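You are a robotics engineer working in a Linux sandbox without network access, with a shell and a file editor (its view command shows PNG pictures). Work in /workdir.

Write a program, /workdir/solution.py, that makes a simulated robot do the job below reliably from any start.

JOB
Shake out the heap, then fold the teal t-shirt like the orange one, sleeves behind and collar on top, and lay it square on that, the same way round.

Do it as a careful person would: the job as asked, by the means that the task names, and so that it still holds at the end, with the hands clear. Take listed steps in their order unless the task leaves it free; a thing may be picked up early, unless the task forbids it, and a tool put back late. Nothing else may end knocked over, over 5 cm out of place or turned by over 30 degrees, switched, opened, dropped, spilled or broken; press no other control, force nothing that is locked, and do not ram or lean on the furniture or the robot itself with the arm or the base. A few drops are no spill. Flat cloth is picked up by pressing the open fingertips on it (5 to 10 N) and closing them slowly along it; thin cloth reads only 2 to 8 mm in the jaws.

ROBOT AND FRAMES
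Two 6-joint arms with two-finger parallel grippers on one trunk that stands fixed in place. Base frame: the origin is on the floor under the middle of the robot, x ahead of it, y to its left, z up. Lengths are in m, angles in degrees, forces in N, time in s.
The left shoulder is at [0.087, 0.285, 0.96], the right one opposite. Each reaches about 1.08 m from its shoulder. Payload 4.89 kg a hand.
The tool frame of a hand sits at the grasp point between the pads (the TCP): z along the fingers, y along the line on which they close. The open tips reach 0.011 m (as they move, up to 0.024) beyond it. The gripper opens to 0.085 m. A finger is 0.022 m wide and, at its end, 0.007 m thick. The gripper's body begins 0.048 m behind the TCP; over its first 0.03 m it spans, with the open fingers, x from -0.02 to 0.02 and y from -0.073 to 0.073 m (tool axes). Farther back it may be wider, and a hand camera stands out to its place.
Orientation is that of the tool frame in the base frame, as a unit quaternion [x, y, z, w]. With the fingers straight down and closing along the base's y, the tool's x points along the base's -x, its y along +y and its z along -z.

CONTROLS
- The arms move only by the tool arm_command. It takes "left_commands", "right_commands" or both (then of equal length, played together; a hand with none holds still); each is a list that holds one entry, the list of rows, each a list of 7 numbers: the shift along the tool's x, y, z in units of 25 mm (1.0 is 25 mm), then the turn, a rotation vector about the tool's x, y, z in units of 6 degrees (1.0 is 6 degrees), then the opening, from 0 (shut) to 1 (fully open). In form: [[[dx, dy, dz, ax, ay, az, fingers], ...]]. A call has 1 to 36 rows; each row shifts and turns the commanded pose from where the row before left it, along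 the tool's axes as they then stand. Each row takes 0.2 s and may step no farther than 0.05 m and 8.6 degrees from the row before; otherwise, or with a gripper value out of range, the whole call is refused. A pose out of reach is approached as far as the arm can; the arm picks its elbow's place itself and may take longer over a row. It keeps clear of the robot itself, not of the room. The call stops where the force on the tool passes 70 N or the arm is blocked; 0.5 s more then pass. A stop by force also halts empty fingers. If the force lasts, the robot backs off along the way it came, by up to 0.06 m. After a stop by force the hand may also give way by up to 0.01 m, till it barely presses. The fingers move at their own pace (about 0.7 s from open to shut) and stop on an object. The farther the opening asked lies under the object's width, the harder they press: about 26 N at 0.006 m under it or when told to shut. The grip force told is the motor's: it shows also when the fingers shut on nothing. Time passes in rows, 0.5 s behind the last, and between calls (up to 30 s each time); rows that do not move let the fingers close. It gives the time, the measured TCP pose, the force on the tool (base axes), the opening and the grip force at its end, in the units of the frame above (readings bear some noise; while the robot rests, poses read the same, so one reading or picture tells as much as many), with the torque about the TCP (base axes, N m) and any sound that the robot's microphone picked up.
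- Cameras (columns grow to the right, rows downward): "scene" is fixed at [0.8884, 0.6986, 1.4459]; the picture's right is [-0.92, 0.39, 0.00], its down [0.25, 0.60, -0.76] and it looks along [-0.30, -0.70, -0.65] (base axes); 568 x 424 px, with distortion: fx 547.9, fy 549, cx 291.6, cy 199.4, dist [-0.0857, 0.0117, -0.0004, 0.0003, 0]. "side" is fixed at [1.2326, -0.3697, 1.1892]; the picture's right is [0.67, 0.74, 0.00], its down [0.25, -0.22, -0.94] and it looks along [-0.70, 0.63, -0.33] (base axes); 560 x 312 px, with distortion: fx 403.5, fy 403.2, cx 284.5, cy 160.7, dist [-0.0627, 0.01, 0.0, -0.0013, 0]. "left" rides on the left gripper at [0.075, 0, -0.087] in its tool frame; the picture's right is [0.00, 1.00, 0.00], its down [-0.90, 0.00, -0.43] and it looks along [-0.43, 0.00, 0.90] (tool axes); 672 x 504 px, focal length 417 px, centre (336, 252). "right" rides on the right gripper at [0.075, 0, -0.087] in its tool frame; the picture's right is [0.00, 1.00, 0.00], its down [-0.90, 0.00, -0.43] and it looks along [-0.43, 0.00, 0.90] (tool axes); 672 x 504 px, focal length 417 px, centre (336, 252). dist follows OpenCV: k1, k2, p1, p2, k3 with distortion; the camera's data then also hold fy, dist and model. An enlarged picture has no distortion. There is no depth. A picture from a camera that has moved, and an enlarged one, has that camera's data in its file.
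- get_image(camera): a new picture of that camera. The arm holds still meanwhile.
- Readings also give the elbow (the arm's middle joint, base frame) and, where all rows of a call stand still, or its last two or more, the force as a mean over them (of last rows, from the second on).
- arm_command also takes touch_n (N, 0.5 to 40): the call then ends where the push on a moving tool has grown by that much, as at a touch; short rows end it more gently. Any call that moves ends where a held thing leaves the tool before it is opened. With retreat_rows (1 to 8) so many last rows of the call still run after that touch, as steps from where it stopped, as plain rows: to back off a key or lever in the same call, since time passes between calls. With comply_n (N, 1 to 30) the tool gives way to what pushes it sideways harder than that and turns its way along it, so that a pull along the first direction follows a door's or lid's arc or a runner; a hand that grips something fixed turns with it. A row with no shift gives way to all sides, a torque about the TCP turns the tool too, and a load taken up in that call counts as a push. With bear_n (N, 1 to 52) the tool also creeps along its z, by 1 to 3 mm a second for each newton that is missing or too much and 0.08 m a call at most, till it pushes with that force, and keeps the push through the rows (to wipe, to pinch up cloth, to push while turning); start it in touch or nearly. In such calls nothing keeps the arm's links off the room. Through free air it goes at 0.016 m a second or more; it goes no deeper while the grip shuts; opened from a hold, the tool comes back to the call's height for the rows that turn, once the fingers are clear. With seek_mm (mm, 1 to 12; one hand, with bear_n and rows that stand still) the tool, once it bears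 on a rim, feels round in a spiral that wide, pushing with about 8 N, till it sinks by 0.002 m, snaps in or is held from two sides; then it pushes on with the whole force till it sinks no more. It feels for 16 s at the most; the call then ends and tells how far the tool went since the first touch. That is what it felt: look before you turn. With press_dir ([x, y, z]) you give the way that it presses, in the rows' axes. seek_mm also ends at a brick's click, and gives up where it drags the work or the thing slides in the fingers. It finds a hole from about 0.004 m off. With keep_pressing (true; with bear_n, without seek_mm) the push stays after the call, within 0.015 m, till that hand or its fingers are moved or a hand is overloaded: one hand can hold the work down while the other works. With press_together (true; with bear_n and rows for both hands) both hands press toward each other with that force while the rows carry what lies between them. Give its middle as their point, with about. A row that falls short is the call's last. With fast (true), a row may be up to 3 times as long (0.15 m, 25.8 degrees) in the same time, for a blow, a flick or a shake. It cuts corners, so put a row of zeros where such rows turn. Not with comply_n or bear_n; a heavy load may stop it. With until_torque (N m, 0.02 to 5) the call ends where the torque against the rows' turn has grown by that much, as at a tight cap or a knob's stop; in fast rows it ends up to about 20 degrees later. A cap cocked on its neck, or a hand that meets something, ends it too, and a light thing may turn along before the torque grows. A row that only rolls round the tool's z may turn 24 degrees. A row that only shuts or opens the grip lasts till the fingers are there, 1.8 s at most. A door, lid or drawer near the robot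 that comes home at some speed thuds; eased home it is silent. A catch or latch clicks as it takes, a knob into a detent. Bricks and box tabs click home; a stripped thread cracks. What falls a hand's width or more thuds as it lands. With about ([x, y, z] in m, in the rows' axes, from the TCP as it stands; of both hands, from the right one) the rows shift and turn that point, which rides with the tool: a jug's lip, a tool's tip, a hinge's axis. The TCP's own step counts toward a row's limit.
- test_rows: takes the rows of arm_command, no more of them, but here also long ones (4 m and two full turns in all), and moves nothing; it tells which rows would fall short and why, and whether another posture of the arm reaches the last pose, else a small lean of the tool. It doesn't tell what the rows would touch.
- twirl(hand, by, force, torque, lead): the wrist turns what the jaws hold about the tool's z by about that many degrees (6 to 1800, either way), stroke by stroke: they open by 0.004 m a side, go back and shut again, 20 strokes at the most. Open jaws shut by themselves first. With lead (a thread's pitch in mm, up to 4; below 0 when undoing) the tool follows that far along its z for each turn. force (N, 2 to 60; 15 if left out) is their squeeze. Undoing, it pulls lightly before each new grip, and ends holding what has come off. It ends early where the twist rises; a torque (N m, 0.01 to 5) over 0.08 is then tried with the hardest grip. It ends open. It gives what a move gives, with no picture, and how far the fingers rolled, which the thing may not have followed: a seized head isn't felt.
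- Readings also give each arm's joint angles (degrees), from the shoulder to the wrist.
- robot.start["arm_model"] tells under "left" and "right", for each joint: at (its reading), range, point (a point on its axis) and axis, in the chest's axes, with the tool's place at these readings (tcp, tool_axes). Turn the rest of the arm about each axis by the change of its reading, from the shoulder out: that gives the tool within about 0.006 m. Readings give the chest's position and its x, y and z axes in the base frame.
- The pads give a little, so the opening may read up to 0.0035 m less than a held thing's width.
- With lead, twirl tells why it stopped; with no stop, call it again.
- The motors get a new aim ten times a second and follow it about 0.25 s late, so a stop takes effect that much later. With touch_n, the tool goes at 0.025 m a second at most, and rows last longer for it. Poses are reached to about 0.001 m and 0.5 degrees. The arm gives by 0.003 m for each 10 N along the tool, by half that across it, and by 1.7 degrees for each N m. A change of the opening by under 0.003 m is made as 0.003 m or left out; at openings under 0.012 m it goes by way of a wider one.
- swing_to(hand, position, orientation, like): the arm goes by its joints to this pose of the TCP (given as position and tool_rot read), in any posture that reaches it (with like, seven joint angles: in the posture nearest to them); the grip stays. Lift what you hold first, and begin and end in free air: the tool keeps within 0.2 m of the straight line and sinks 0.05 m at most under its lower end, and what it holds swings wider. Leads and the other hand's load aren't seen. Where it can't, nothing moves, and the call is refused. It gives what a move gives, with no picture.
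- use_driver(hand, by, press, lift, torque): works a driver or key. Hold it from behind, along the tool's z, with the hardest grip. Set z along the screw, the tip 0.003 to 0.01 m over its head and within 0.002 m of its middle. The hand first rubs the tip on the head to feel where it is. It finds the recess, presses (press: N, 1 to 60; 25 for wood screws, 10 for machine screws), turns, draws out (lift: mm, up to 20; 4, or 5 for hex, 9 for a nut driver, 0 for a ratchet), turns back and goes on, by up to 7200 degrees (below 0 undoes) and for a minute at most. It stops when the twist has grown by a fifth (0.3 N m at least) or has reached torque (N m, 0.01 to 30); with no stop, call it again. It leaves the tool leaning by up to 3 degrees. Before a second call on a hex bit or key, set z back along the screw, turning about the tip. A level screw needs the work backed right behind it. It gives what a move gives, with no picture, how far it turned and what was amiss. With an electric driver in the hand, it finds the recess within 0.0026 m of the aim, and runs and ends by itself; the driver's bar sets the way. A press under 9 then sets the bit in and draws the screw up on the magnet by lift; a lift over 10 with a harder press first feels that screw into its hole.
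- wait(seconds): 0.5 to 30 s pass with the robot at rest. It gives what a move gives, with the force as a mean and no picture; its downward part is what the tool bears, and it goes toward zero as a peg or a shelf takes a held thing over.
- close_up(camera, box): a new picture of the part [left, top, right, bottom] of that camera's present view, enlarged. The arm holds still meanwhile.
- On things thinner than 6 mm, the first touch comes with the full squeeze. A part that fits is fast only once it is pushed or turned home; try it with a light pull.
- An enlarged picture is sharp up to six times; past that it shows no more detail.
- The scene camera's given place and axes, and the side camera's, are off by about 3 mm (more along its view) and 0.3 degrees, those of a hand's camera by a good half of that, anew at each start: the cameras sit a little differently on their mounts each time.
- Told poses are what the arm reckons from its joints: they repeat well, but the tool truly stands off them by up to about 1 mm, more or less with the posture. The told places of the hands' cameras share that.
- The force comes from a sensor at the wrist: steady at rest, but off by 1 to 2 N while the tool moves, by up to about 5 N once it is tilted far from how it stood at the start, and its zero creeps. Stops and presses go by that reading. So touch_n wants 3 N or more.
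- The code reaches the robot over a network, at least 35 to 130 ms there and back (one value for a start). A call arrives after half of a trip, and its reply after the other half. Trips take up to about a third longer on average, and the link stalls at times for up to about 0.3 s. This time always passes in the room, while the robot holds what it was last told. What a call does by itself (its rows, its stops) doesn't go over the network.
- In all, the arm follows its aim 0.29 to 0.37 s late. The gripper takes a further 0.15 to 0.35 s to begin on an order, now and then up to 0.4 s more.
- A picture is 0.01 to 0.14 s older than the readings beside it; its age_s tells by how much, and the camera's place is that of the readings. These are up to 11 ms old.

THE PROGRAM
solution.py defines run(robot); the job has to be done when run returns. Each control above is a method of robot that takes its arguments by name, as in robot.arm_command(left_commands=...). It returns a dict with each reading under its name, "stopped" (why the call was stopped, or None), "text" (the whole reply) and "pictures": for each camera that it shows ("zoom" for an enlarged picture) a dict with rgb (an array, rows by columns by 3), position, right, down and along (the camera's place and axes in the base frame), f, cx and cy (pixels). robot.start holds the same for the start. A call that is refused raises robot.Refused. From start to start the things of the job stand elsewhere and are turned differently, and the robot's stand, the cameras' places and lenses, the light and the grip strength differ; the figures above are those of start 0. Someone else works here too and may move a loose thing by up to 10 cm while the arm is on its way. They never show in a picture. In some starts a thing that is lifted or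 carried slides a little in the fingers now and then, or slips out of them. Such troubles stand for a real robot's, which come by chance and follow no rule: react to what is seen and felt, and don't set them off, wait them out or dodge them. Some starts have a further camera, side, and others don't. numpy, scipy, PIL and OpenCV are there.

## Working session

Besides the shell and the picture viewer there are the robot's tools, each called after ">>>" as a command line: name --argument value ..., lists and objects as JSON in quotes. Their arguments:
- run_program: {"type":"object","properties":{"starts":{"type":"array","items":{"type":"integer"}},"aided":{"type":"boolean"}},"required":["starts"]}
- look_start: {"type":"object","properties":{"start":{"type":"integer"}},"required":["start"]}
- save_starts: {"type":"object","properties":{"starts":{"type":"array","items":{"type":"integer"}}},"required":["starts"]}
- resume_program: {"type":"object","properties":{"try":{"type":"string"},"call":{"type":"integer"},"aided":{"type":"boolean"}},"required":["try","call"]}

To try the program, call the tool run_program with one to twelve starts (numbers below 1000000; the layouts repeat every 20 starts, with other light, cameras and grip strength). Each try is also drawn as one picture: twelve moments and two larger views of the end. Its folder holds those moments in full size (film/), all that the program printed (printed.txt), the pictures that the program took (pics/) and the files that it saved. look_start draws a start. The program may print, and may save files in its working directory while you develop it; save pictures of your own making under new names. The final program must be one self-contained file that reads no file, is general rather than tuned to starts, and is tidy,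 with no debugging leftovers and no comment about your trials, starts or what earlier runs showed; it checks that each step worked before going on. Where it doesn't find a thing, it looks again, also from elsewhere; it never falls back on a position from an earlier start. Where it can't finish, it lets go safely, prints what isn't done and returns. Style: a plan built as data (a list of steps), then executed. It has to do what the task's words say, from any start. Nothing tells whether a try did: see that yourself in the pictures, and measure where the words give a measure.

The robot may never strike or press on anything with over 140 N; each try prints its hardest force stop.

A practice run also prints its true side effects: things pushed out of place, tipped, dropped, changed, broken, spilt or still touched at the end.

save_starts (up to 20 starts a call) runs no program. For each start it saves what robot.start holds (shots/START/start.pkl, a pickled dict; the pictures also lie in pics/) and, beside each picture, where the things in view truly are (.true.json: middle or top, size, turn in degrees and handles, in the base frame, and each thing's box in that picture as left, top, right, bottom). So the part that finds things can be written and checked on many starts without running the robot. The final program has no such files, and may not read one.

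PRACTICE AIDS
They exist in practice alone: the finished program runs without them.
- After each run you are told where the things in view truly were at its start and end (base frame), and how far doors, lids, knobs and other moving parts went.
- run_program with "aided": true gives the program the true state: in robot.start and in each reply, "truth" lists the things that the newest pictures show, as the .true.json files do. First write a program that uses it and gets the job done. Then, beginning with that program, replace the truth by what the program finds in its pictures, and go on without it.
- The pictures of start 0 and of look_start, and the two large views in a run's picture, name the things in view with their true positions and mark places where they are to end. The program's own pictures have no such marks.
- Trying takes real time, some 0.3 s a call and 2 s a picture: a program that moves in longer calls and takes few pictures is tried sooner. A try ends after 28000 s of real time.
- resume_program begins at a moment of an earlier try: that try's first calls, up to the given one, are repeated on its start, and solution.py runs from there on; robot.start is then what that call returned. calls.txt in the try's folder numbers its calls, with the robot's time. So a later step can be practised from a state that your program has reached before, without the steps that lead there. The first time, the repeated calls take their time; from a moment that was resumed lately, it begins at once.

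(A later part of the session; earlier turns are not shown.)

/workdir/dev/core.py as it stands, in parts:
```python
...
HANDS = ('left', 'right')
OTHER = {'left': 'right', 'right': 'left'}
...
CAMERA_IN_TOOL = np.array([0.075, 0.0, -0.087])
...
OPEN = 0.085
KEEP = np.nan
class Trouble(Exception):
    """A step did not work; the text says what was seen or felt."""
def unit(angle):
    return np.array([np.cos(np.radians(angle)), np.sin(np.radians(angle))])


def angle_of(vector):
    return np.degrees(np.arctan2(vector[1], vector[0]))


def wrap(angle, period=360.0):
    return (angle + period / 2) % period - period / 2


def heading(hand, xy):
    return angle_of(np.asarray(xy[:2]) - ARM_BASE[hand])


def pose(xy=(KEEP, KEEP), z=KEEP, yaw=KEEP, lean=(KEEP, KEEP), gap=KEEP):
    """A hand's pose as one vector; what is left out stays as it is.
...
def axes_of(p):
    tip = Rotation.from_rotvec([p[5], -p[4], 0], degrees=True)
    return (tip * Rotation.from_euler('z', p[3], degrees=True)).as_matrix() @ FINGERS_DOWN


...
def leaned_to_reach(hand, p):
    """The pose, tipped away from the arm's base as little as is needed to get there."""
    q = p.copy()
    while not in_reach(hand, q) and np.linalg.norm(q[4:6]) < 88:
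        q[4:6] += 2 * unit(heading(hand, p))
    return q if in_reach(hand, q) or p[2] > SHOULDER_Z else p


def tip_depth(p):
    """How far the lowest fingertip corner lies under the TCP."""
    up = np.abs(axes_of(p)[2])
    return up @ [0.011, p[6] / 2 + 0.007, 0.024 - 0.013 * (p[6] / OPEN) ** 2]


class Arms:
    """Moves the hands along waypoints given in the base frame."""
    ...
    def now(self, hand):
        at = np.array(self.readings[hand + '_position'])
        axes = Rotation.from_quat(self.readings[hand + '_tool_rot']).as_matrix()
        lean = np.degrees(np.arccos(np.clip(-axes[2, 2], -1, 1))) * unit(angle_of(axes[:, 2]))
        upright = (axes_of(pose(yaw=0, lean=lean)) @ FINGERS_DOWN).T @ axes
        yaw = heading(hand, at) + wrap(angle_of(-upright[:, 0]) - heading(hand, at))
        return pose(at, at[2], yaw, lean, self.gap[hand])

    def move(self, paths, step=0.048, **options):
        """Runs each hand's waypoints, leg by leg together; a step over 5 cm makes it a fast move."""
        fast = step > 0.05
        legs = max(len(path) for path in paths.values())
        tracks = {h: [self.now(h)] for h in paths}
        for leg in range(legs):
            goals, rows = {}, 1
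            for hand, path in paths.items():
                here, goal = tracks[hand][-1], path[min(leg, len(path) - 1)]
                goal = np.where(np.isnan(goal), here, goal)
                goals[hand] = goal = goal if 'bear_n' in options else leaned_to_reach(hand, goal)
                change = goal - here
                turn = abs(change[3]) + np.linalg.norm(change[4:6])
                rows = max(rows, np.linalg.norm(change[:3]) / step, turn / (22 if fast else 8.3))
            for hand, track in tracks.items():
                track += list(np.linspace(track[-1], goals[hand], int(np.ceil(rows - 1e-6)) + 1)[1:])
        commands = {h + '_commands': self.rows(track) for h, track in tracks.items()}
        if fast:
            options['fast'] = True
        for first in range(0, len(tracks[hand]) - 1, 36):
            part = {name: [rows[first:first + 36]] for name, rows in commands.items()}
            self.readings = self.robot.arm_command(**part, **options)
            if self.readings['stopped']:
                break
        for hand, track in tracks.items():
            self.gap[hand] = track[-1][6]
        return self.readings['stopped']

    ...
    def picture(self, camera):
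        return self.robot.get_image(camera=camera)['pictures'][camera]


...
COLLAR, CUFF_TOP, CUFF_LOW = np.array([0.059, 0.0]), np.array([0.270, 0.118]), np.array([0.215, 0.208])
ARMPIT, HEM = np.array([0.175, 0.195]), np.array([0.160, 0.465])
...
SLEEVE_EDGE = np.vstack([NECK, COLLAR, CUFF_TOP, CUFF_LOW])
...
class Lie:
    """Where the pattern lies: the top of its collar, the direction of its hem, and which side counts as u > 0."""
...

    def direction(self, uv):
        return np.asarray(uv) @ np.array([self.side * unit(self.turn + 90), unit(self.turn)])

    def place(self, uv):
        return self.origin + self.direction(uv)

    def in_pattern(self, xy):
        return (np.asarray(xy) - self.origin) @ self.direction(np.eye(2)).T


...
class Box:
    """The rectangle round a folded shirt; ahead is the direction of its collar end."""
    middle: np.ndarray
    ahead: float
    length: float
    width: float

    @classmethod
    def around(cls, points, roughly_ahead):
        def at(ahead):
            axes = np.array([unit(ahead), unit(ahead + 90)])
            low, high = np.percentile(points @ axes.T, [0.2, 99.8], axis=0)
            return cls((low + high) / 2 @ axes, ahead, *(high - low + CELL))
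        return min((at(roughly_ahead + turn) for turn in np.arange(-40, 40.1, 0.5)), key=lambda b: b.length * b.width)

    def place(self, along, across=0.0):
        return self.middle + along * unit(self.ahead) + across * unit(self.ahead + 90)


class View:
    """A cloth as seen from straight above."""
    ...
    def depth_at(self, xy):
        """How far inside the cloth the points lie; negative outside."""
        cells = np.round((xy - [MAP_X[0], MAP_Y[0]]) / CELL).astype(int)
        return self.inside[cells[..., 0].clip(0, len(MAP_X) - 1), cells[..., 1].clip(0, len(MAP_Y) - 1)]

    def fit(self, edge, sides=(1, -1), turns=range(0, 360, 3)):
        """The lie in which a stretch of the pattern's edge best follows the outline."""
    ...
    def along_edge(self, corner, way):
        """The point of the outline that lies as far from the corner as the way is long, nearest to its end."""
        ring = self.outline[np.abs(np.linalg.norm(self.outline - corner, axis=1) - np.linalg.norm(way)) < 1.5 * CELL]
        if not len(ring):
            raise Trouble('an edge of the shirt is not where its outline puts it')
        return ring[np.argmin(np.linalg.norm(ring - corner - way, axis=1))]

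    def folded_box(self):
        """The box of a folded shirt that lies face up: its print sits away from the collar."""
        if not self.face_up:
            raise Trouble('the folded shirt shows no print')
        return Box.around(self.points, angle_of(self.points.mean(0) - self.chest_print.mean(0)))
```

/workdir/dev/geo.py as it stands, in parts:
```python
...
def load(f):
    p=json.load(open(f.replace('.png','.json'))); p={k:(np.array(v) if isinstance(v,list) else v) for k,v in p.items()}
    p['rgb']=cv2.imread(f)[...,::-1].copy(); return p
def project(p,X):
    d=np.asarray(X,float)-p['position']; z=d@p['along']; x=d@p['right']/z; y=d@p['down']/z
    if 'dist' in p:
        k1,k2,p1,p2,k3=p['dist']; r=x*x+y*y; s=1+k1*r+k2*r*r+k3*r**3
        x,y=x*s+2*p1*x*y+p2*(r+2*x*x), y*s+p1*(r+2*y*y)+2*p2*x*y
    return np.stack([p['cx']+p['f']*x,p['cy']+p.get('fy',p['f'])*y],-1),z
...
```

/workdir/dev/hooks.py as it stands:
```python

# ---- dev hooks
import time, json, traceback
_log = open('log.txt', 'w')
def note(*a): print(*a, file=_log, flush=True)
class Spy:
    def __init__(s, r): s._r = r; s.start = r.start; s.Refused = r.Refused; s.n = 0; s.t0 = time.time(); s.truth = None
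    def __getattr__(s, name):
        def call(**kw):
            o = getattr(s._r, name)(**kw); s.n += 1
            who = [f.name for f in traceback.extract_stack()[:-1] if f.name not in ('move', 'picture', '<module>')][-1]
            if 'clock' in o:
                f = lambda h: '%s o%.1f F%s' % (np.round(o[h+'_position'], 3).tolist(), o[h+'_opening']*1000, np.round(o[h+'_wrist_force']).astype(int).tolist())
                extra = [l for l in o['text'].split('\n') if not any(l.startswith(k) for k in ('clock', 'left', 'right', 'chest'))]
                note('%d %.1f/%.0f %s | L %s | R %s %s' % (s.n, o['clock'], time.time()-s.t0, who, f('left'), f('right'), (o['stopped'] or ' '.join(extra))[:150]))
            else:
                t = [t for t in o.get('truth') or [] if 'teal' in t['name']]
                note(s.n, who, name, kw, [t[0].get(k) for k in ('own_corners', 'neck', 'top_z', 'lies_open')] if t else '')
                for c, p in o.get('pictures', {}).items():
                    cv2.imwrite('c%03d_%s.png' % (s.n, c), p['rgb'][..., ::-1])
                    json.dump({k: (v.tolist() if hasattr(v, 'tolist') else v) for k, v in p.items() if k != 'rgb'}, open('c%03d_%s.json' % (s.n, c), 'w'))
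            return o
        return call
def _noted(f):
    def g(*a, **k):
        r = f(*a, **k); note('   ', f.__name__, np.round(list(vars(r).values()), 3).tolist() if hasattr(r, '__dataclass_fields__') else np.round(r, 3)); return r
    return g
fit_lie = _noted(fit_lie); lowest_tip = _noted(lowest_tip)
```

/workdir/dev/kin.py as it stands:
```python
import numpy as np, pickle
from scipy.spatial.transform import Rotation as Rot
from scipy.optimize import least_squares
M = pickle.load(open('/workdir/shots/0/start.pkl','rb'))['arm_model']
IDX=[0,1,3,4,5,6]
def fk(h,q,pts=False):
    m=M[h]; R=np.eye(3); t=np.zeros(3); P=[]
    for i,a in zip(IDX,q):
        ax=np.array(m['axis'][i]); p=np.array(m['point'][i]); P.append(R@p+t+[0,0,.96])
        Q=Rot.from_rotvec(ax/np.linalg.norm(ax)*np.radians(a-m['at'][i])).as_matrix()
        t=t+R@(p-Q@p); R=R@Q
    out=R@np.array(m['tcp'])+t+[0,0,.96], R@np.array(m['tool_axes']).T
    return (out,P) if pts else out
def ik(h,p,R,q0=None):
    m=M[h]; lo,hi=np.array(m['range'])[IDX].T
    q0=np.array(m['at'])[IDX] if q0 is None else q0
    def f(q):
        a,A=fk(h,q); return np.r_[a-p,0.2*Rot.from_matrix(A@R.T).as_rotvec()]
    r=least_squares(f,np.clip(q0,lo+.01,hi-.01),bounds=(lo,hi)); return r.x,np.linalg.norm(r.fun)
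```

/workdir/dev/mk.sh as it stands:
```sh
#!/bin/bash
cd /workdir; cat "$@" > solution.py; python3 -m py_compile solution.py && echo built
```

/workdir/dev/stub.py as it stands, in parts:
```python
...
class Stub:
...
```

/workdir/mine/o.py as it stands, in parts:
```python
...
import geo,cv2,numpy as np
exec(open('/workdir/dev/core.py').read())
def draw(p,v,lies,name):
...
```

View /workdir/mine/m.png

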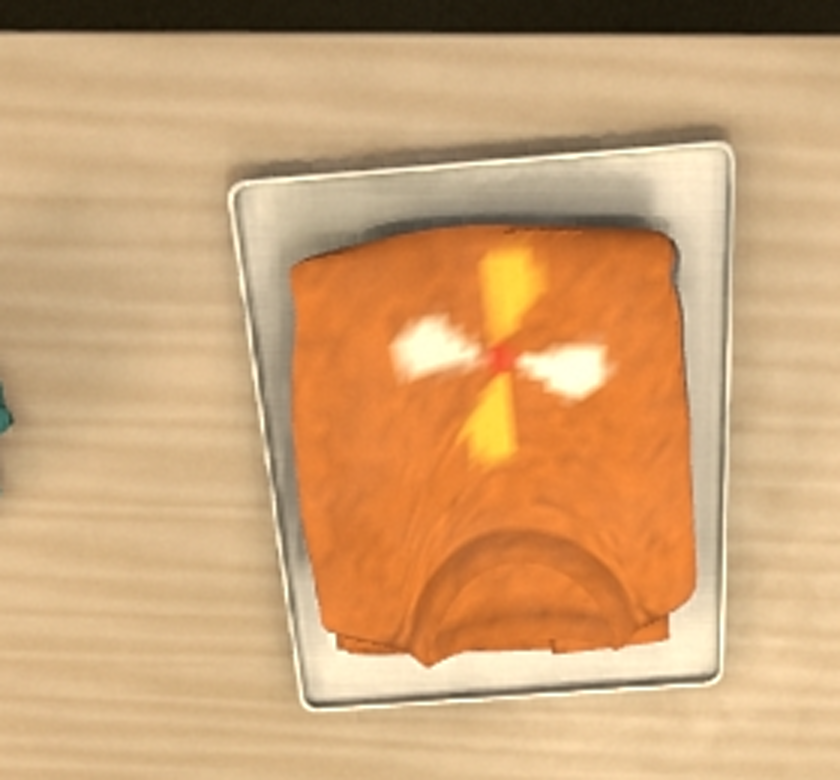

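```bash
cd /workdir; python3 - <<'E'
s=open('dev/core.py').read()
s=s.replace('''        """Runs each hand's waypoints, leg by leg together; a step over 5 cm makes it a fast move."""
        fast = step > 0.05
        legs = max(len(path) for path in paths.values())
''','''        """Runs each hand's waypoints, leg by leg together.

        step: the length of a row, for all legs or for each; one over 5 cm makes it a fast move.
        """
        legs = max(len(path) for path in paths.values())
        steps = np.broadcast_to(step, legs)
        fast = steps.max() > 0.05
''').replace("for leg in range(legs):","for leg, step in enumerate(steps):").replace("turn / (22 if fast else 8.3)","turn / (22 if step > 0.05 else 8.3)")
s=s.replace('''    def direction(self, uv):
        return np.asarray(uv) @ np.array([self.side''','''    @classmethod
    def through(cls, origin, uv, xy, side):
        """The lie with this origin in which the pattern's point uv lies toward xy."""
        return cls(origin, angle_of(xy - origin) - side * angle_of(uv[::-1]), side)

    def direction(self, uv):
        return np.asarray(uv) @ np.array([self.side''')
open('dev/core.py','w').write(s)
E
cat > dev/job.py <<'E'


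# ------------------------------------------------------------------ the job

TABLE_Z = 0.74
OVERHEAD = pose((0.655, 0.16), 1.315, 0, (0, 0), OPEN)
OVER_PILE = pose((0.655, 0.56), 1.315, 0, (0, 0), OPEN)
RIGHT_ASIDE = pose((0.55, -0.20), 1.00, 0, (0, 0), OPEN)
HANG_AT = {'left': (0.74, 0.20), 'right': (0.76, 0.05)}
HANG_Z = 1.48
LOOK_FROM = {'left': -60.0, 'right': 75.0}
TAKE_FROM = {'left': -15.0, 'right': 30.0}
HELD = 0.0007
PINCH_GAP = 0.042
NEAR, FAR = -1, 1
SHOULDER_SLOPE = (CUFF_TOP - COLLAR) / (CUFF_TOP - COLLAR)[0]


def level_hand(at, z, direction, gap=KEEP, lean=78):
    return pose(at, z, direction, lean * unit(direction), gap)


def watching(target, direction, distance):
    """The pose whose camera faces the target from that level distance."""
    p = level_hand((0, 0), 0, direction, OPEN, 70)
    p[:3] = target - distance * np.append(unit(direction), 0) - axes_of(p) @ CAMERA_IN_TOOL
    return p


def advanced(p, by, gap=KEEP):
    """The pose moved along its own fingers."""
    at = p[:3] + by * axes_of(p)[:, 2]
    return pose(at, at[2], p[3], p[4:6], gap)


class Job:
    def __init__(self, robot):
        self.arms = Arms(robot)
        self.table = TABLE_Z
        self.pile_top = TABLE_Z + 0.04

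    # ---- looking

    def look(self):
        self.arms.move({'left': [OVERHEAD], 'right': [RIGHT_ASIDE]}, step=0.13)
        self.view = View(self.arms.picture('left'), teal_pixels, self.table + 0.004)
        if self.view.area < 0.01:
            raise Trouble('the teal t-shirt is not in view')
        return self.view

    def find_pile(self):
        self.arms.move({'left': [OVER_PILE], 'right': [RIGHT_ASIDE]}, step=0.13)
        view = View(self.arms.picture('left'), orange_pixels, self.pile_top)
        self.pile = view.folded_box()
        self.collar_y = min(0.37, view.points[:, 1].min() - 0.04)

    def free_sleeve(self, side, limit=0.0056):
        lie = self.view.fit(SLEEVE_EDGE, [side], range(240, 336, 3))
        if lie.misfit > limit:
            raise Trouble('no sleeve lies free')
        return lie

    def hem_corner(self, lie):
        return self.view.corner(lie.place(HEM), lie.direction((0.5, 0.87)), 0.15)

    def flat_side(self):
        """The lie of a shirt whose far side is flat, from its collar and its hem corner."""
        lie = self.free_sleeve(FAR)
        tips = [self.view.corner(lie.place(COLLAR * [s, 1]), lie.direction((0, -1)), 0.025) for s in (1, -1)]
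        hem = self.hem_corner(lie)
        lie = Lie.through(np.mean(tips, 0), HEM, hem, FAR)
        edges = [self.view.along_edge(hem, lie.direction(way)) - hem for way in ((-0.09, 0), (0, -0.09))]
        square = abs(wrap(angle_of(edges[0]) - angle_of(edges[1])))
        note('    flat', np.round([np.linalg.norm(tips[0] - tips[1]), np.linalg.norm(hem - lie.origin), square, lie.turn, *lie.origin, self.view.area], 3).tolist())
        if abs(np.linalg.norm(tips[0] - tips[1]) - 2 * COLLAR[0]) > 0.025 or abs(square - 90) > 25 \
                or abs(np.linalg.norm(hem - lie.origin) - np.linalg.norm(HEM)) > 0.04:
            raise Trouble('the far side of the shirt does not lie flat')
        return lie, hem

    # ---- taking hold and letting go

    def check_held(self, *hands):
        for hand in hands:
            if self.arms.opening(hand) < HELD:
                raise Trouble(f'the {hand} hand holds no cloth')

    def pinch(self, spots, thickness=0.004):
        """Presses open fingertips on the cloth and shuts them; spots: hand -> (pose, drift while shutting)."""
        starts = {}
        for hand, (p, _) in spots.items():
            p = leaned_to_reach(hand, np.where(np.isnan(p), pose(z=self.table + 0.03, lean=(0, 0), gap=PINCH_GAP), p))
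            p[2] = self.table + thickness + tip_depth(p) + 0.002
            starts[hand] = p
        lift = pose((0, 0), 1, 0, (0, 0), 0)
        self.arms.move({h: [p + 0.07 * lift, p + 0.07 * lift, p + 0.02 * lift, p] for h, p in starts.items()},
                       step=(0.12, 0.12, 0.03, 0.02))
        paths = {}
        for hand, (_, drift) in spots.items():
            p = self.arms.now(hand)
            shutting = [pose(p[:2] + drift * np.clip((k - 0.5) / 4, 0, 1), gap=p[6] * max(0, 1 - k / 4)) for k in range(1, 8)]
            paths[hand] = [p] * 4 + shutting
        self.arms.move(paths, bear_n=7)
        self.check_held(*spots)

    def let_go(self, *hands, gap=0.03):
        """Opens the fingers, draws them out of the cloth and lifts them."""
        paths = {}
        for hand in hands:
            p = self.arms.now(hand)
            paths[hand] = [advanced(p, -back, gap) for back in (0.002, 0.004, 0.006, 0.008, 0.035)]
            paths[hand].append(pose(z=paths[hand][-1][2] + 0.04))
        self.arms.move(paths)

    # ---- opening the heap

    def hanging_pose(self, hand):
        return level_hand(HANG_AT[hand], HANG_Z, heading(hand, HANG_AT[hand]), lean=85)

    def first_watch(self, hand, drop):
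        return watching(np.append(HANG_AT[OTHER[hand]], HANG_Z - drop), LOOK_FROM[hand], 0.42)

    @staticmethod
    def shutting(p):
        """Waypoints that shut the fingers, inching on so that no row waits for them."""
        return [advanced(p, 0.001 * k, 0) for k in range(1, 6)]

    def lift_heap(self):
        """The right hand takes the heap by its top and lets it hang."""
        camera = OVERHEAD[:2] - [CAMERA_IN_TOOL[0], 0]
        xy = camera + (self.view.points.mean(0) - camera) * 0.93
        grip = leaned_to_reach('right', pose(xy, self.table + VAR['heap'][0], heading('right', xy), (0, 0), VAR['heap'][1]))
        self.arms.move({'right': [advanced(grip, -0.11, grip[6])], 'left': [self.first_watch('left', 0.33)]}, step=0.12)
        self.arms.move({'right': [grip] + self.shutting(grip)})
        self.check_held('right')
        self.arms.move({'right': [pose(z=self.table + 0.25), self.hanging_pose('right')]}, step=(0.048, 0.08))
        self.check_held('right')

    def lift_by_sleeve(self, lie):
        self.pinch({'left': (pose(self.shoulder_spot(lie, 0.195), yaw=wrap(lie.turn)), np.zeros(2))})
        self.arms.move({'left': [pose(z=self.table + 0.25), self.hanging_pose('left')],
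                        'right': [RIGHT_ASIDE, self.first_watch('right', 0.48)]}, step=(0.048, 0.08))
        self.check_held('left')

    def take_lowest(self, hand, drop):
        """Takes the lowest tip of the cloth that hangs from the other hand; returns the length between the hands."""
        holder = self.arms.now(OTHER[hand])[:3]
        for attempt in range(3):
            watch = self.first_watch(hand, drop)
            if attempt:
                self.arms.move({hand: [advanced(self.arms.now(hand), -0.12, OPEN), watch]}, step=(0.04, 0.1))
            pictures = [self.arms.picture(hand)]
            rough = np.append(holder[:2], lowest_tip(pictures, holder)[2])
            directions = np.linspace(LOOK_FROM[hand], TAKE_FROM[hand], 3 if attempt or drop < 0.4 else 2)
            for direction in directions[1:]:
                self.arms.move({hand: [watching(rough, direction, 0.30)]}, step=0.1)
                pictures.append(self.arms.picture(hand))
            tip = lowest_tip(pictures, holder) + [0, 0, 0.008 * attempt]
            grip = leaned_to_reach(hand, level_hand(tip, tip[2], TAKE_FROM[hand], OPEN))
            before = advanced(grip, -0.09) - pose((0, 0), 0.03, 0, (0, 0), 0)
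            self.arms.move({hand: [before, grip] + self.shutting(grip)})
            self.check_held(OTHER[hand])
            if self.arms.opening(hand) >= HELD:
                return np.linalg.norm(holder - tip)
        raise Trouble('the lowest tip of the hanging shirt could not be taken')

    def hand_over(self, length):
        """Brings the hands side by side and leaves the cloth hanging from the left one."""
        apart = min(0.3, 0.85 * length)
        left, right = (pose((0.75, 0.12 + s * apart / 2), 1.36) for s in (1, -1))
        back = -0.10 * unit(self.arms.now('right')[3])
        opening = [pose(right[:2] + back * k, gap=OPEN) for k in (0.02, 0.04, 0.06, 0.08, 1)]
        self.arms.move({'left': [left], 'right': [right] + opening})
        self.arms.move({'left': [self.hanging_pose('left')], 'right': [self.first_watch('right', 0.48)]}, step=0.08)
        self.check_held('left')

    def lay_stretched(self, length):
        """Stretches the cloth between the hands and lays it on the table, away from the robot."""
        half = 0.485 * length
        middle = min(0.14, self.collar_y - half)
        paths = {}
        for hand, side in zip(HANDS, (1, -1)):
            y, way = middle + side * half, 10 - 10 * side
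            paths[hand] = [pose((0.60, y), self.table + 0.42, way, 50 * unit(way)),
                           pose((0.57, y), self.table + 0.33, way, 40 * unit(way)),
                           pose((0.885, y), self.table + 0.05, way, 25 * unit(way))]
        self.arms.move(paths)
        self.check_held(*HANDS)
        self.let_go(*HANDS, gap=0.045)

    def open_heap(self):
        self.look()
        try:
            self.lift_by_sleeve(self.free_sleeve(NEAR, 0.008 if self.view.area > 0.05 else 0))
        except Trouble:
            self.lift_heap()
            self.hand_over(self.take_lowest('left', 0.33))
        self.lay_stretched(self.take_lowest('right', 0.48))
        if self.look().area < 0.085:
            raise Trouble('the shirt is still bunched')
        self.free_sleeve(NEAR)

    # ---- spreading and folding

    def shoulder_spot(self, lie, u):
        edge = self.view.along_edge(lie.place(COLLAR), lie.direction(SHOULDER_SLOPE * (u - COLLAR[0])))
        return edge + lie.direction((0, 0.022))

    def lift_and_lay(self, lie, shoulder, hem, shoulder_u, hem_u, span, shake=False):
        """Lifts the shirt by a shoulder and the hem on one side, then draws it out toward the robot."""
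        self.pinch({'left': (pose(shoulder, yaw=wrap(lie.turn)), np.zeros(2)),
                    'right': (pose(hem, yaw=min(wrap(lie.turn + 180), 100)), np.zeros(2))})
        y = self.collar_y - (shoulder_u - COLLAR[0]) * SHOULDER_SLOPE[1] - 0.022

        def hold(x, height, lean, slant=0):
            out, up = (shoulder_u - hem_u) * unit(90 + slant)
            return {'left': pose((x + out, y), self.table + height + up, -90, (lean, 0)),
                    'right': pose((x, y - span), self.table + height, 90, (lean, 0))}

        def go(holds, step):
            self.arms.move({h: [p[h] for p in holds] for h in HANDS}, step)
            self.check_held(*HANDS)

        body, top = hem_u + HEM[0], hem_u + CUFF_TOP[0] + 0.06
        rise = {h: pose(z=self.table + 0.10) for h in HANDS}
        span -= 0.015 * VAR['tight']
        go([rise, hold(0.84, top, 10)], (0.048, 0.07))
        if VAR['tight']:
            self.arms.move({'right': [pose((0.84, y - span - 0.05))]}, step=0.005, touch_n=3)
            note('    slack', round(y - self.arms.now('right')[1] - span - 0.015, 4))
            span = y - self.arms.now('right')[1] - 0.006
        if shake:
            go([hold(0.84 + dx, top + dz, 10) for dx, dz in [(0.05, 0.05), (-0.04, 0), (0.05, 0.05), (-0.04, 0), (0, 0)]], 0.14)
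        self.arms.picture('scene')
        end = 0.585 if shoulder_u > hem_u + 0.03 else 0.615
        go([hold(1.02, top - 0.01, 40), hold(0.93, body + 0.04, 40), hold(end + 0.045, 0.06, 40, 45), hold(end, 0.036, 40, 80)], 0.048)
        self.let_go(*HANDS)
        self.look()

    def spread(self, side, shake=False):
        lie = self.free_sleeve(side)
        hem = self.hem_corner(lie) - lie.direction((0.025, 0.02))
        self.lift_and_lay(lie, self.shoulder_spot(lie, 0.195), hem, 0.195, 0.135, 0.343, shake)

    def fold_first_side(self):
        lie, corner = self.flat_side()
        hem = self.view.along_edge(corner, lie.direction((VAR['hem_u'] - HEM[0], 0))) - lie.direction((0, 0.015))
        shoulder = self.shoulder_spot(lie, 0.107)
        self.lift_and_lay(lie, shoulder, hem, 0.107, VAR['hem_u'], np.linalg.norm(hem - shoulder) + 0.003)

    def fold_over(self, targets, heights, leans):
        """Carries what the hands hold over in an arc and sets it down; all arguments by hand."""
        paths = {}
        for hand, target in targets.items():
            p = self.arms.now(hand)
            end = pose(target, 0, p[3], leans[hand], 0.03)
            floor = self.table + 0.012 + tip_depth(end)
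            paths[hand] = []
            for angle in np.linspace(0, 180, 7)[1:]:
                part = (1 - unit(angle)[0]) / 2
                z = p[2] + (floor - p[2]) * angle / 180 + heights[hand] * unit(angle)[1]
                paths[hand].append(pose(p[:2] + (target - p[:2]) * part, z, p[3], p[4:6] + (end[4:6] - p[4:6]) * angle / 180))
        self.arms.move(paths, step=0.035)
        self.check_held(*targets)
        self.arms.picture('scene')
        self.let_go(*targets)
        self.look()

    def fold_second_side(self):
        lie, corner = self.flat_side()
        edge = lie.in_pattern(self.view.outline)
        note('    near edge', [round(edge[abs(edge[:, 1] - v) < 0.01, 0].min(), 3) for v in (0.06, 0.14, 0.22, 0.3, 0.38, 0.43)])
        self.lie = lie
        cuff = self.view.corner(lie.place(CUFF_TOP), lie.direction((0.98, -0.17)))
        inward = lie.direction((-1, 0))
        spots = {'left': (pose(cuff + lie.direction((-0.047, 0.028)), yaw=wrap(lie.turn)), inward * PINCH_GAP / 2)}
        if VAR['hem_pinch'] == 'corner':
            spots['right'] = (pose(corner - lie.direction((0.014, 0.014)), yaw=wrap(lie.turn + 45)), np.zeros(2))
        else:
            spots['right'] = (pose(corner - lie.direction((0.022, 0.013)), yaw=wrap(lie.turn + 180), gap=0.034), inward * 0.015)
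        self.pinch(spots)
        targets, heights = {}, {}
        for hand in HANDS:
            u, v = lie.in_pattern(self.arms.now(hand)[:2])
            line = np.interp(v, (0.03, HEM[1]), (0.112, 0.082))
            targets[hand], heights[hand] = lie.place((2 * line - u, v - 0.14 * (u - line))), 0.8 * (u - line)
        self.fold_over(targets, heights, {'left': (30, 0), 'right': (30, 0)})

    def fold_in_half(self):
        box = Box.around(self.view.points, self.lie.turn + 180)
        note('    strip', np.round([*box.middle, box.ahead, box.length, box.width], 3).tolist())
        lie = Lie(self.lie.origin, box.ahead + 180)
        outline = lie.in_pattern(self.view.outline)
        end = outline[outline[:, 1] > outline[:, 1].max() - 0.06]
        low, high = end[:, 0].min(), end[:, 0].max()
        across = {'left': high - 0.022, 'right': low + 0.022} if VAR['half'] == 2 else {'left': (low + high) / 2}
        spots, targets = {}, {}
        for hand, u in across.items():
            hem = end[abs(end[:, 0] - u) < 0.011, 1].max()
            lean = (35, 0) if hand == 'right' else (0, 0)
            spots[hand] = (pose(lie.place((u, hem - 0.03)), yaw=wrap(box.ahead - 90), lean=lean), lie.direction((0, -PINCH_GAP / 2)))
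            targets[hand] = lie.place((u, 2 * (VAR['fold_v'] + 0.005) - (hem - 0.03 - PINCH_GAP / 2)))
        self.pinch(spots, 0.007)
        self.fold_over(targets, {h: 0.13 for h in targets}, {'left': (0, -25 if VAR['half'] == 1 else 0), 'right': (35, 5)})

    def lay_on_pile(self):
        box = Box.around(self.view.points, self.lie.turn + 180)
        note('    bundle', np.round([*box.middle, box.ahead, box.length, box.width], 3).tolist())
        pile, way = self.pile, VAR['carry']
        end = 1 if way == 'collar' else -1
        out = end * unit(box.ahead)
        line = np.array([box.place(end * a) for a in np.arange(0.05, 0.17, 0.002)])
        edge = line[self.view.depth_at(line) > 0][-1]
        yaw = wrap(box.ahead - 90)
        if way == 'scoop':
            p = pose(edge, 0, yaw, -45 * out, 0.06)
            p[:2] += 0.012 * out
            p[2] = self.table + tip_depth(p) + 0.001
            self.arms.move({'left': [p + pose((0, 0), dz, 0, (0, 0), 0) for dz in (0.08, 0.081, 0.02, 0)]}, step=(0.12, 0.12, 0.03, 0.02))
            q = p.copy(); q[:2] -= 0.035 * out
            shut = q.copy(); shut[6] = 0.008; shut[:2] += 0.012 * out; shut[2] = self.table + tip_depth(shut) + 0.002
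            self.arms.move({'left': [q] + list(np.linspace(q, shut, 5)[1:]) + self.shutting(shut + pose((0, 0), 0.004, 0, (0, 0), 0))}, step=0.012)
            self.check_held('left')
        else:
            self.pinch({'left': (pose(edge - 0.018 * out, yaw=yaw, lean=-8 * out, gap=0.055), -0.012 * out)}, 0.004)
        self.arms.picture('scene')
        hang = box.length + 0.04
        up = [pose(edge - 0.05 * out, self.table + 0.12, lean=(0, 0)), pose(box.place(-end * 0.06), self.table + hang + 0.04)]
        self.arms.move({'left': up, 'right': [watching(np.append(box.middle, self.table + 0.2), 70, 0.45)]})
        self.check_held('left')
        self.arms.picture('right'); self.arms.picture('scene')
        yaw = wrap(pile.ahead + 90)
        half, ahead = pile.length / 2, unit(pile.ahead)
        lean = 50 * ahead if end < 0 else 0 * ahead
        lay = [pose(pile.place(-end * (half + 0.025)), self.pile_top + hang, yaw),
               pose(pile.place(-end * (half - 0.015)), self.pile_top + hang - 0.055, yaw, lean * 0.2),
               pose(pile.place(end * (half - 0.04)), self.pile_top + 0.05, yaw, lean),
               pose(pile.place(end * (half - 0.005)), self.pile_top + 0.034, yaw, lean)]
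        self.arms.move({'left': lay}, step=(0.04, 0.03, 0.03, 0.03))
        self.check_held('left')
        self.arms.picture('scene')
        self.let_go('left')
        self.arms.move({'left': [OVER_PILE]}, step=0.13)
        self.arms.picture('left'); self.arms.picture('scene')
E
python3 - <<'E'
s=open('/workdir/dev/hooks.py').read()
s=s[:s.index("def _noted(f):")]+'''_fit = View.fit
def _f(self, *a):
    r = _fit(self, *a); note('    fit', r.origin.round(3), r.turn, r.side, round(r.misfit*1000, 1), 'area', round(self.area, 3), 'print', len(self.chest_print)); return r
View.fit = _f
_tip = lowest_tip
def lowest_tip(*a):
    r = _tip(*a); note('    tip', r.round(3)); return r
PILES = %s
def layout(job): return int(np.argmin([np.linalg.norm((np.array(p)-[*job.pile.middle, job.pile.ahead-90])*[1, 1, 0.004]) for p in PILES]))
'''
import json,glob
P=[]
for k in range(20):
    T=[]
    for f in glob.glob(f'/workdir/shots/{k}/**/*.true.json',recursive=True):
        J=json.load(open(f)); L=J if isinstance(J,list) else [x for kk in J for x in (J[kk] if isinstance(J[kk],list) else [])]
        T+=[t for t in L if isinstance(t,dict)]
    o=[t for t in T if 'orange' in t.get('name','')]; h=[t for t in T if 'teal' in t.get('name','')]
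    pos=lambda t:[v for kk,v in t.items() if kk in('middle','position','pos','center','centre')][0]
    P.append([pos(o[0])[0],pos(o[0])[1],o[0]['yaw']] if o else [0.81,0.57,-100]); print(k,P[-1],pos(h[0]) if h else None)
open('/workdir/dev/hooks.py','w').write(s%P)
E
```

```text
0 [0.784, 0.542, -102.0] [0.781, 0.22, 0.775]
1 [0.777, 0.54, -96.0] [0.781, 0.22, 0.775]
2 [0.767, 0.633, -78.0] [0.799, 0.24, 0.775]
3 [0.781, 0.591, -85.0] [0.781, 0.22, 0.775]
4 [0.794, 0.573, -110.0] [0.781, 0.22, 0.775]
5 [0.766, 0.626, -81.0] [0.799, 0.24, 0.775]
6 [0.79, 0.581, -73.0] [0.781, 0.22, 0.775]
7 [0.788, 0.628, -116.0] [0.799, 0.24, 0.775]
8 [0.805, 0.593, -82.0] [0.781, 0.22, 0.775]
9 [0.79, 0.661, -99.0] [0.799, 0.24, 0.775]
10 [0.81, 0.57, -100] [0.781, 0.22, 0.775]
11 [0.786, 0.628, -103.0] [0.799, 0.24, 0.775]
12 [0.78, 0.591, -110.0] [0.781, 0.22, 0.775]
13 [0.758, 0.591, -83.0] [0.799, 0.24, 0.775]
14 [0.786, 0.61, -78.0] [0.799, 0.24, 0.775]
15 [0.787, 0.584, -100.0] [0.799, 0.24, 0.775]
16 [0.791, 0.628, -69.0] [0.781, 0.22, 0.775]
17 [0.788, 0.551, -103.0] [0.781, 0.22, 0.775]
18 [0.785, 0.611, -108.0] [0.781, 0.22, 0.775]
19 [0.803, 0.536, -62.0] [0.799, 0.24, 0.775]Traceback (most recent call last):
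  File "<stdin>", line 22, in <module>
TypeError: not enough arguments for format string
```

```bash
cd /workdir; python3 - <<'E'
import pickle,numpy as np
s=open('/workdir/dev/hooks.py').read()
if not s.strip(): print('EMPTY')
P=[]
for k in range(20):
    d=pickle.load(open(f'shots/{k}/start.pkl','rb')); P.append([round(x,3) for x in [*d['left_position'],*d['right_position']]]); print(k,P[-1])
E
```

```text
EMPTY
0 [0.516, 0.375, 1.05, 0.554, -0.086, 1.052]
1 [0.501, 0.359, 0.99, 0.559, -0.039, 1.053]
2 [0.671, 0.399, 1.031, 0.643, -0.073, 0.99]
3 [0.611, 0.515, 0.998, 0.543, -0.137, 1.063]
4 [0.513, 0.444, 1.059, 0.559, -0.045, 1.068]
5 [0.608, 0.376, 1.036, 0.643, -0.077, 0.998]
6 [0.498, 0.427, 1.048, 0.613, -0.089, 1.031]
7 [0.642, 0.418, 0.998, 0.628, -0.141, 0.989]
8 [0.539, 0.395, 0.978, 0.553, -0.091, 1.005]
9 [0.636, 0.48, 0.974, 0.594, -0.07, 0.999]
10 [0.524, 0.362, 1.063, 0.609, -0.075, 1.006]
11 [0.67, 0.442, 1.047, 0.542, -0.143, 1.023]
12 [0.548, 0.332, 0.986, 0.559, -0.045, 1.012]
13 [0.522, 0.319, 0.975, 0.641, -0.087, 0.979]
14 [0.499, 0.443, 0.989, 0.558, -0.05, 1.036]
15 [0.52, 0.392, 1.046, 0.556, -0.07, 1.053]
16 [0.622, 0.392, 1.016, 0.557, -0.061, 0.998]
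17 [0.626, 0.448, 1.057, 0.559, -0.04, 1.075]
18 [0.61, 0.452, 0.995, 0.556, -0.075, 1.048]
19 [0.64, 0.479, 1.042, 0.556, -0.071, 1.013]
```

```bash
cd /workdir; python3 - <<'E'
import pickle
P=[]
for k in range(20):
    d=pickle.load(open(f'shots/{k}/start.pkl','rb')); P.append([round(x,3) for x in [*d['left_position'],*d['right_position']]])
s='''

# ---- dev hooks
import time, json, traceback
_log = open('log.txt', 'w')
def note(*a): print(*a, file=_log, flush=True)
class TimeUp(Exception): pass
class Spy:
    limit = 1e9
    def __init__(s, r): s._r = r; s.start = r.start; s.Refused = r.Refused; s.n = 0; s.t0 = time.time(); s.clock = 0
    def __getattr__(s, name):
        def call(**kw):
            if s.clock > s.limit: raise TimeUp()
            o = getattr(s._r, name)(**kw); s.n += 1
            who = '.'.join([f.name for f in traceback.extract_stack()[:-1] if f.name not in ('move', 'picture', '<module>', 'go')][-2:])
            if 'clock' in o:
                s.clock = o['clock']
                f = lambda h: '%d,%d,%d o%.1f F%d,%d,%d' % (*np.round(np.array(o[h+'_position'])*1000), o[h+'_opening']*1000, *np.round(o[h+'_wrist_force']))
                extra = [l for l in o['text'].split('\\n') if not any(l.startswith(k) for k in ('clock', 'left', 'right', 'chest'))]
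                note('%d %.1f/%.0f %s | L %s | R %s %s' % (s.n, o['clock'], time.time()-s.t0, who, f('left'), f('right'), (o['stopped'] or ' '.join(extra))[:150]))
            else:
                t = [t for t in o.get('truth') or [] if 'teal' in t['name']]
                note(s.n, who, 'PIC', kw.get('camera'), [t[0].get(k) for k in ('own_corners', 'neck', 'top_z', 'lies_open')] if t else '')
                for c, p in o.get('pictures', {}).items():
                    n = 'c%03d_%s_%s' % (s.n, who, c)
                    cv2.imwrite(n + '.png', p['rgb'][..., ::-1])
                    json.dump({k: (v.tolist() if hasattr(v, 'tolist') else v) for k, v in p.items() if k != 'rgb'}, open(n + '.json', 'w'))
            return o
        return call
_fit = View.fit
def _f(self, *a):
    r = _fit(self, *a); note('    fit', r.origin.round(3), r.turn, r.side, round(r.misfit*1000, 1), 'area', round(self.area, 3), 'print', len(self.chest_print)); return r
View.fit = _f
_tip = lowest_tip
def lowest_tip(*a):
    r = _tip(*a); note('    tip', r.round(3)); return r
HOMES = '''+repr(P)+'''
def layout(robot): return int(np.argmin(np.linalg.norm(np.array(HOMES)-[*robot.start['left_position'], *robot.start['right_position']], axis=1)))
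'''
open('dev/hooks.py','w').write(s)
E
cat > dev/e5.py <<'E'

VARS = {
 2:  (0, .10,  'corner', 2, 'edge'),
 5:  (1, .10,  'across', 2, 'scoop'),
 7:  (0, .085, 'corner', 1, 'edge'),
 9:  (1, .085, 'across', 2, 'collar'),
 11: (1, .10,  'corner', 2, 'scoop'),
 13: (0, .10,  'across', 2, 'edge'),
 14: (1, .085, 'corner', 1, 'scoop'),
 15: (1, .10,  'corner', 2, 'collar'),
 19: (0, .085, 'across', 1, 'collar'),
 0:  (1, .085, 'corner', 2, 'edge'),
 4:  (0, .10,  'corner', 2, 'scoop'),
 6:  (1, .10,  'across', 1, 'edge')}
VAR = {}
def run(robot):
    k = layout(robot)
    VAR.update(zip(('tight', 'hem_u', 'hem_pinch', 'half', 'carry'), VARS[k]), fold_v=0.222, heap=(0.105, 0.06) if k in (4, 6) else (0.085, OPEN))
    note(k, VAR)
    robot = Spy(robot); robot.limit = 200; j = Job(robot)
    try:
        j.find_pile()
        for n in range(2):
            try:
                j.open_heap(); break
            except Trouble as e:
                note('TROUBLE', e); j.let_go(*HANDS, gap=OPEN)
        j.spread(NEAR, shake=True)
        for n in range(3):
            if j.view.face_up:
                try:
                    j.flat_side(); break
                except Trouble as e:
                    note('TROUBLE', e)
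            j.spread(FAR)
        j.fold_first_side(); j.fold_second_side(); j.fold_in_half(); j.lay_on_pile()
    except (Trouble, TimeUp) as e:
        note('TROUBLE', repr(e))
E
cat > mine/t5.py <<'E'
import sys,os; sys.path.insert(0,'/workdir/dev'); os.makedirs('/tmp/t',exist_ok=True); os.chdir('/tmp/t')
import stub,geo,numpy as np,cv2
G={}; exec(open('/workdir/solution.py').read(),G); G['_log']=sys.stdout
k=int(sys.argv[1])
L=lambda s,c: geo.load(f'/workdir/runs/006_start{s}/{c}.png')
tips=iter([[.76,.05,1.2]]*3+[[.72,.18,.98]]*9)
G['lowest_tip']=lambda p,h: np.array(next(tips))
def synth(poly,x,y,face):
    p=dict(L(11,'c021_left')); im=np.full_like(p['rgb'],150)
    def fill(P,c):
        P=np.array(P)*[1,-1]+[x,y]; cv2.fillPoly(im,[np.round(geo.project(p,np.c_[P,np.full(len(P),.744)])[0]).astype(np.int32)],c)
    fill(poly,(40,120,105))
    if face: fill([[-.03,.13],[.03,.13],[.03,.19],[-.03,.19]],(230,230,220))
    p['rgb']=im; return p
half=[[.03,.012],G['COLLAR'],G['CUFF_TOP'],G['CUFF_LOW'],G['ARMPIT'],G['HEM']]; half=np.array(half)
full=np.vstack([half,half[::-1]*[-1,1]])
one=np.vstack([half,[[-.1,.465],[-.105,.03],[-.059,0],[-.03,.012]]])
strip=[[.03,.012],[.059,0],[.108,.03],[.082,.465],[-.1,.465],[-.105,.03],[-.059,0],[-.03,.012]]
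bundle=[[.03,.012],[.059,0],[.108,.03],[.1,.225],[-.1,.225],[-.105,.03],[-.059,0],[-.03,.012]]
seq=iter([L(11,'c002_left'),L(11,'c004_left'),L(11,'c021_left'),synth(full,.745,.365,0),synth(full,.745,.365,1),synth(one,.715,.365,0),synth(strip,.715,.365,0),synth(bundle,.715,.365,0),L(11,'c002_left')])
def pics(c,s):
    if c=='left' and s.r['left_position'][2]>1.3 and abs(s.r['left_position'][0]-.655)<.01: return next(seq)
    return L(11,'c002_left')
G['run'](stub.Stub(pics,k))
E
dev/mk.sh dev/core.py dev/job.py dev/hooks.py dev/e5.py; python3 mine/t5.py 11 | grep -v PIC | cut -c1-150
```

```text
built
11 {'tight': 1, 'hem_u': 0.1, 'hem_pinch': 'corner', 'half': 2, 'carry': 'scoop', 'fold_v': 0.222, 'heap': (0.085, 0.085)}
1 1.2/0 run.find_pile | L 655,560,1315 o85.0 F0,0,0 | R 550,-200,1000 o85.0 F0,0,0 
3 2.6/0 open_heap.look | L 655,160,1315 o85.0 F0,0,0 | R 550,-200,1000 o85.0 F0,0,0 
    fit [0.989 0.308] 243 -1 11.3 area 0.03 print 0
5 4.4/0 open_heap.lift_heap | L 604,321,1191 o85.0 F0,0,0 | R 767,213,930 o85.0 F0,0,0 
6 6.6/1 open_heap.lift_heap | L 604,321,1191 o85.0 F0,0,0 | R 793,237,820 o3.0 F0,0,0 
7 9.4/1 open_heap.lift_heap | L 604,321,1191 o85.0 F0,0,0 | R 760,50,1480 o3.0 F0,0,0 
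9 10.6/1 open_heap.take_lowest | L 607,167,1241 o85.0 F0,0,0 | R 760,50,1480 o3.0 F0,0,0 
11 11.8/1 open_heap.take_lowest | L 574,100,1241 o85.0 F0,0,0 | R 760,50,1480 o3.0 F0,0,0 
13 14.4/1 open_heap.take_lowest | L 765,49,1199 o3.0 F0,0,0 | R 760,50,1480 o3.0 F0,0,0 
14 17.4/1 open_heap.hand_over | L 750,239,1360 o3.0 F0,0,0 | R 667,-55,1360 o85.0 F0,0,0 
15 19.0/1 open_heap.hand_over | L 740,200,1480 o3.0 F0,0,0 | R 659,-102,1041 o85.0 F0,0,0 
17 20.6/1 open_heap.take_lowest | L 740,200,1480 o3.0 F0,0,0 | R 573,104,1241 o85.0 F0,0,0 
19 23.8/1 open_heap.take_lowest | L 740,200,1480 o3.0 F0,0,0 | R 724,182,979 o3.0 F0,0,0 
20 28.4/2 open_heap.lay_stretched | L 885,370,790 o3.0 F0,0,0 | R 885,-116,790 o3.0 F0,0,0 
21 30.2/2 lay_stretched.let_go | L 870,370,862 o45.0 F0,0,0 | R 871,-121,862 o45.0 F0,0,0 
22 31.8/2 open_heap.look | L 655,160,1315 o85.0 F0,0,0 | R 550,-200,1000 o85.0 F0,0,0 
    fit [0.779 0.31 ] 312 -1 2.6 area 0.103 print 0
    fit [0.779 0.31 ] 312 -1 2.6 area 0.103 print 0
24 34.4/2 lift_and_lay.pinch | L 701,104,767 o42.0 F0,0,0 | R 964,-99,772 o42.0 F0,0,0 
25 37.2/2 lift_and_lay.pinch | L 701,104,767 o3.0 F0,0,0 | R 964,-99,772 o3.0 F0,0,0 
26 39.6/2 spread.lift_and_lay | L 840,272,1265 o3.0 F0,0,0 | R 840,-56,1205 o3.0 F0,0,0 
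27 42.2/2 spread.lift_and_lay | L 840,272,1265 o3.0 F0,0,0 | R 840,-106,1205 o3.0 F0,0,0 
    slack 0.035
28 43.8/2 spread.lift_and_lay | L 840,272,1265 o3.0 F0,0,0 | R 840,-100,1205 o3.0 F0,0,0 
30 48.6/3 spread.lift_and_lay | L 526,272,786 o3.0 F0,0,0 | R 585,-100,776 o3.0 F0,0,0 
31 50.4/3 lift_and_lay.let_go | L 503,272,853 o30.0 F0,0,0 | R 563,-100,843 o30.0 F0,0,0 
   !! jump left 5 [0.655 0.16  1.315] [  1.  18. -41. -29.  -1.  16.]
32 52.2/3 lift_and_lay.look | L 655,160,1315 o85.0 F0,0,0 | R 550,-200,1000 o85.0 F0,0,0 
    fit [0.748 0.365] 270 1 1.3 area 0.167 print 0
34 54.6/3 lift_and_lay.pinch | L 942,268,767 o42.0 F0,0,0 | R 876,-79,767 o42.0 F0,0,0 
35 57.4/3 lift_and_lay.pinch | L 942,268,767 o3.0 F0,0,0 | R 876,-79,767 o3.0 F0,0,0 
36 59.8/3 spread.lift_and_lay | L 840,272,1265 o3.0 F0,0,0 | R 840,-56,1205 o3.0 F0,0,0 
37 62.4/3 spread.lift_and_lay | L 840,272,1265 o3.0 F0,0,0 | R 840,-106,1205 o3.0 F0,0,0 
    slack 0.035
39 67.2/4 spread.lift_and_lay | L 526,272,786 o3.0 F0,0,0 | R 585,-100,776 o3.0 F0,0,0 
40 69.0/4 lift_and_lay.let_go | L 503,272,853 o30.0 F0,0,0 | R 563,-100,843 o30.0 F0,0,0 
   !! jump left 5 [0.655 0.16  1.315] [  1.  18. -41. -29.  -1.  16.]
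41 70.8/4 lift_and_lay.look | L 655,160,1315 o85.0 F0,0,0 | R 550,-200,1000 o85.0 F0,0,0 
    fit [0.748 0.365] 270 1 1.3 area 0.167 print 957
    flat [0.116, 0.489, 96.321, -90.344, 0.745, 0.365, 0.167]
    fit [0.748 0.365] 270 1 1.3 area 0.167 print 957
    flat [0.116, 0.489, 96.321, -90.344, 0.745, 0.365, 0.167]
43 73.2/4 lift_and_lay.pinch | L 854,316,767 o42.0 F0,0,0 | R 842,-85,767 o42.0 F0,0,0 
44 76.0/4 lift_and_lay.pinch | L 854,316,767 o3.0 F0,0,0 | R 842,-85,767 o3.0 F0,0,0 
45 78.0/4 fold_first_side.lift_and_lay | L 840,321,1177 o3.0 F0,0,0 | R 840,-68,1170 o3.0 F0,0,0 
46 80.6/4 fold_first_side.lift_and_lay | L 840,321,1177 o3.0 F0,0,0 | R 840,-118,1170 o3.0 F0,0,0 
    slack 0.035
48 85.0/5 fold_first_side.lift_and_lay | L 608,321,777 o3.0 F0,0,0 | R 615,-112,776 o3.0 F0,0,0 
49 86.8/5 lift_and_lay.let_go | L 586,321,844 o30.0 F0,0,0 | R 593,-112,843 o30.0 F0,0,0 
50 88.6/5 lift_and_lay.look | L 655,160,1315 o85.0 F0,0,0 | R 550,-200,1000 o85.0 F0,0,0 
    fit [0.72  0.365] 270 1 1.3 area 0.132 print 0
    flat [0.116, 0.49, 95.377, -90.173, 0.716, 0.365, 0.132]
    near edge [np.float64(-0.104), np.float64(-0.104), np.float64(-0.104), np.float64(-0.101), np.float64(-0.101), np.float64(-0.099)]
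52 91.0/5 fold_second_side.pinch | L 936,219,767 o42.0 F0,0,0 | R 860,-85,767 o42.0 F0,0,0 
53 93.8/5 fold_second_side.pinch | L 915,219,767 o3.0 F0,0,0 | R 860,-85,767 o3.0 F0,0,0 
54 96.8/6 fold_second_side.fold_over | L 725,233,782 o3.0 F0,0,0 | R 736,-76,783 o3.0 F0,0,0 
56 98.6/6 fold_over.let_go | L 708,233,853 o30.0 F0,0,0 | R 718,-76,853 o30.0 F0,0,0 
57 100.4/6 fold_over.look | L 655,160,1315 o85.0 F0,0,0 | R 550,-200,1000 o85.0 F0,0,0 
    strip [0.712, 0.13, 88.327, 0.463, 0.209]
59 102.8/6 fold_in_half.pinch | L 780,-70,770 o42.0 F0,0,0 | R 637,-70,773 o42.0 F0,0,0 
60 105.6/6 fold_in_half.pinch | L 780,-49,770 o3.0 F0,0,0 | R 638,-49,773 o3.0 F0,0,0 
61 109.6/6 fold_in_half.fold_over | L 791,320,774 o3.0 F0,0,0 | R 649,329,779 o3.0 F0,0,0 
63 111.4/6 fold_over.let_go | L 791,320,849 o30.0 F0,0,0 | R 629,326,847 o30.0 F0,0,0 
64 113.0/6 fold_over.look | L 655,160,1315 o85.0 F0,0,0 | R 550,-200,1000 o85.0 F0,0,0 
    bundle [0.717, 0.251, 89.827, 0.224, 0.212]
66 115.4/7 run.lay_on_pile | L 716,127,780 o60.0 F0,0,0 | R 550,-200,1000 o85.0 F0,0,0 
67 118.4/7 run.lay_on_pile | L 717,154,767 o3.0 F0,0,0 | R 550,-200,1000 o85.0 F0,0,0 
69 123.4/7 run.lay_on_pile | L 717,311,1044 o3.0 F0,0,0 | R 600,-71,981 o85.0 F0,0,0 
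72 128.8/7 run.lay_on_pile | L 677,654,814 o3.0 F0,0,0 | R 600,-71,981 o85.0 F0,0,0 
74 130.6/7 lay_on_pile.let_go | L 651,660,876 o30.0 F0,0,0 | R 600,-71,981 o85.0 F0,0,0 
75 132.4/7 run.lay_on_pile | L 655,560,1315 o85.0 F0,0,0 | R 600,-71,981 o85.0 F0,0,0 
```

```bash
cd /workdir; sed -i 's/fold_v=0.222/fold_v=0.228/' dev/e5.py; dev/mk.sh dev/core.py dev/job.py dev/hooks.py dev/e5.py; for k in 9 7 13; do python3 mine/t5.py $k | grep -E "!!|TROUBLE|Error|lay_on_pile \|" | cut -c1-120; done
```

```text
built
   !! jump left 5 [0.655 0.16  1.315] [  1.  18. -41. -29.  -1.  16.]
   !! jump left 5 [0.655 0.16  1.315] [  1.  18. -41. -29.  -1.  16.]
69 123.6/6 run.lay_on_pile | L 717,191,1044 o3.0 F0,0,0 | R 600,-71,981 o85.0 F0,0,0 
72 129.2/7 run.lay_on_pile | L 893,602,814 o3.0 F0,0,0 | R 600,-71,981 o85.0 F0,0,0 
75 132.4/7 run.lay_on_pile | L 655,560,1315 o85.0 F0,0,0 | R 600,-71,981 o85.0 F0,0,0 
   !! jump left 5 [0.655 0.16  1.315] [  1.  18. -41. -29.  -1.  16.]
   !! jump left 5 [0.655 0.16  1.315] [  1.  18. -41. -29.  -1.  16.]
66 115.6/6 run.lay_on_pile | L 717,311,1044 o3.0 F0,0,0 | R 600,-71,981 o85.0 F0,0,0 
69 121.0/6 run.lay_on_pile | L 677,654,814 o3.0 F0,0,0 | R 600,-71,981 o85.0 F0,0,0 
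72 124.6/6 run.lay_on_pile | L 655,560,1315 o85.0 F0,0,0 | R 600,-71,981 o85.0 F0,0,0 
   !! jump left 5 [0.655 0.16  1.315] [  1.  18. -41. -29.  -1.  16.]
   !! jump left 5 [0.655 0.16  1.315] [  1.  18. -41. -29.  -1.  16.]
66 116.0/6 run.lay_on_pile | L 717,311,1044 o3.0 F0,0,0 | R 600,-71,981 o85.0 F0,0,0 
69 121.4/6 run.lay_on_pile | L 677,654,814 o3.0 F0,0,0 | R 600,-71,981 o85.0 F0,0,0 
72 125.0/6 run.lay_on_pile | L 655,560,1315 o85.0 F0,0,0 | R 600,-71,981 o85.0 F0,0,0 
```

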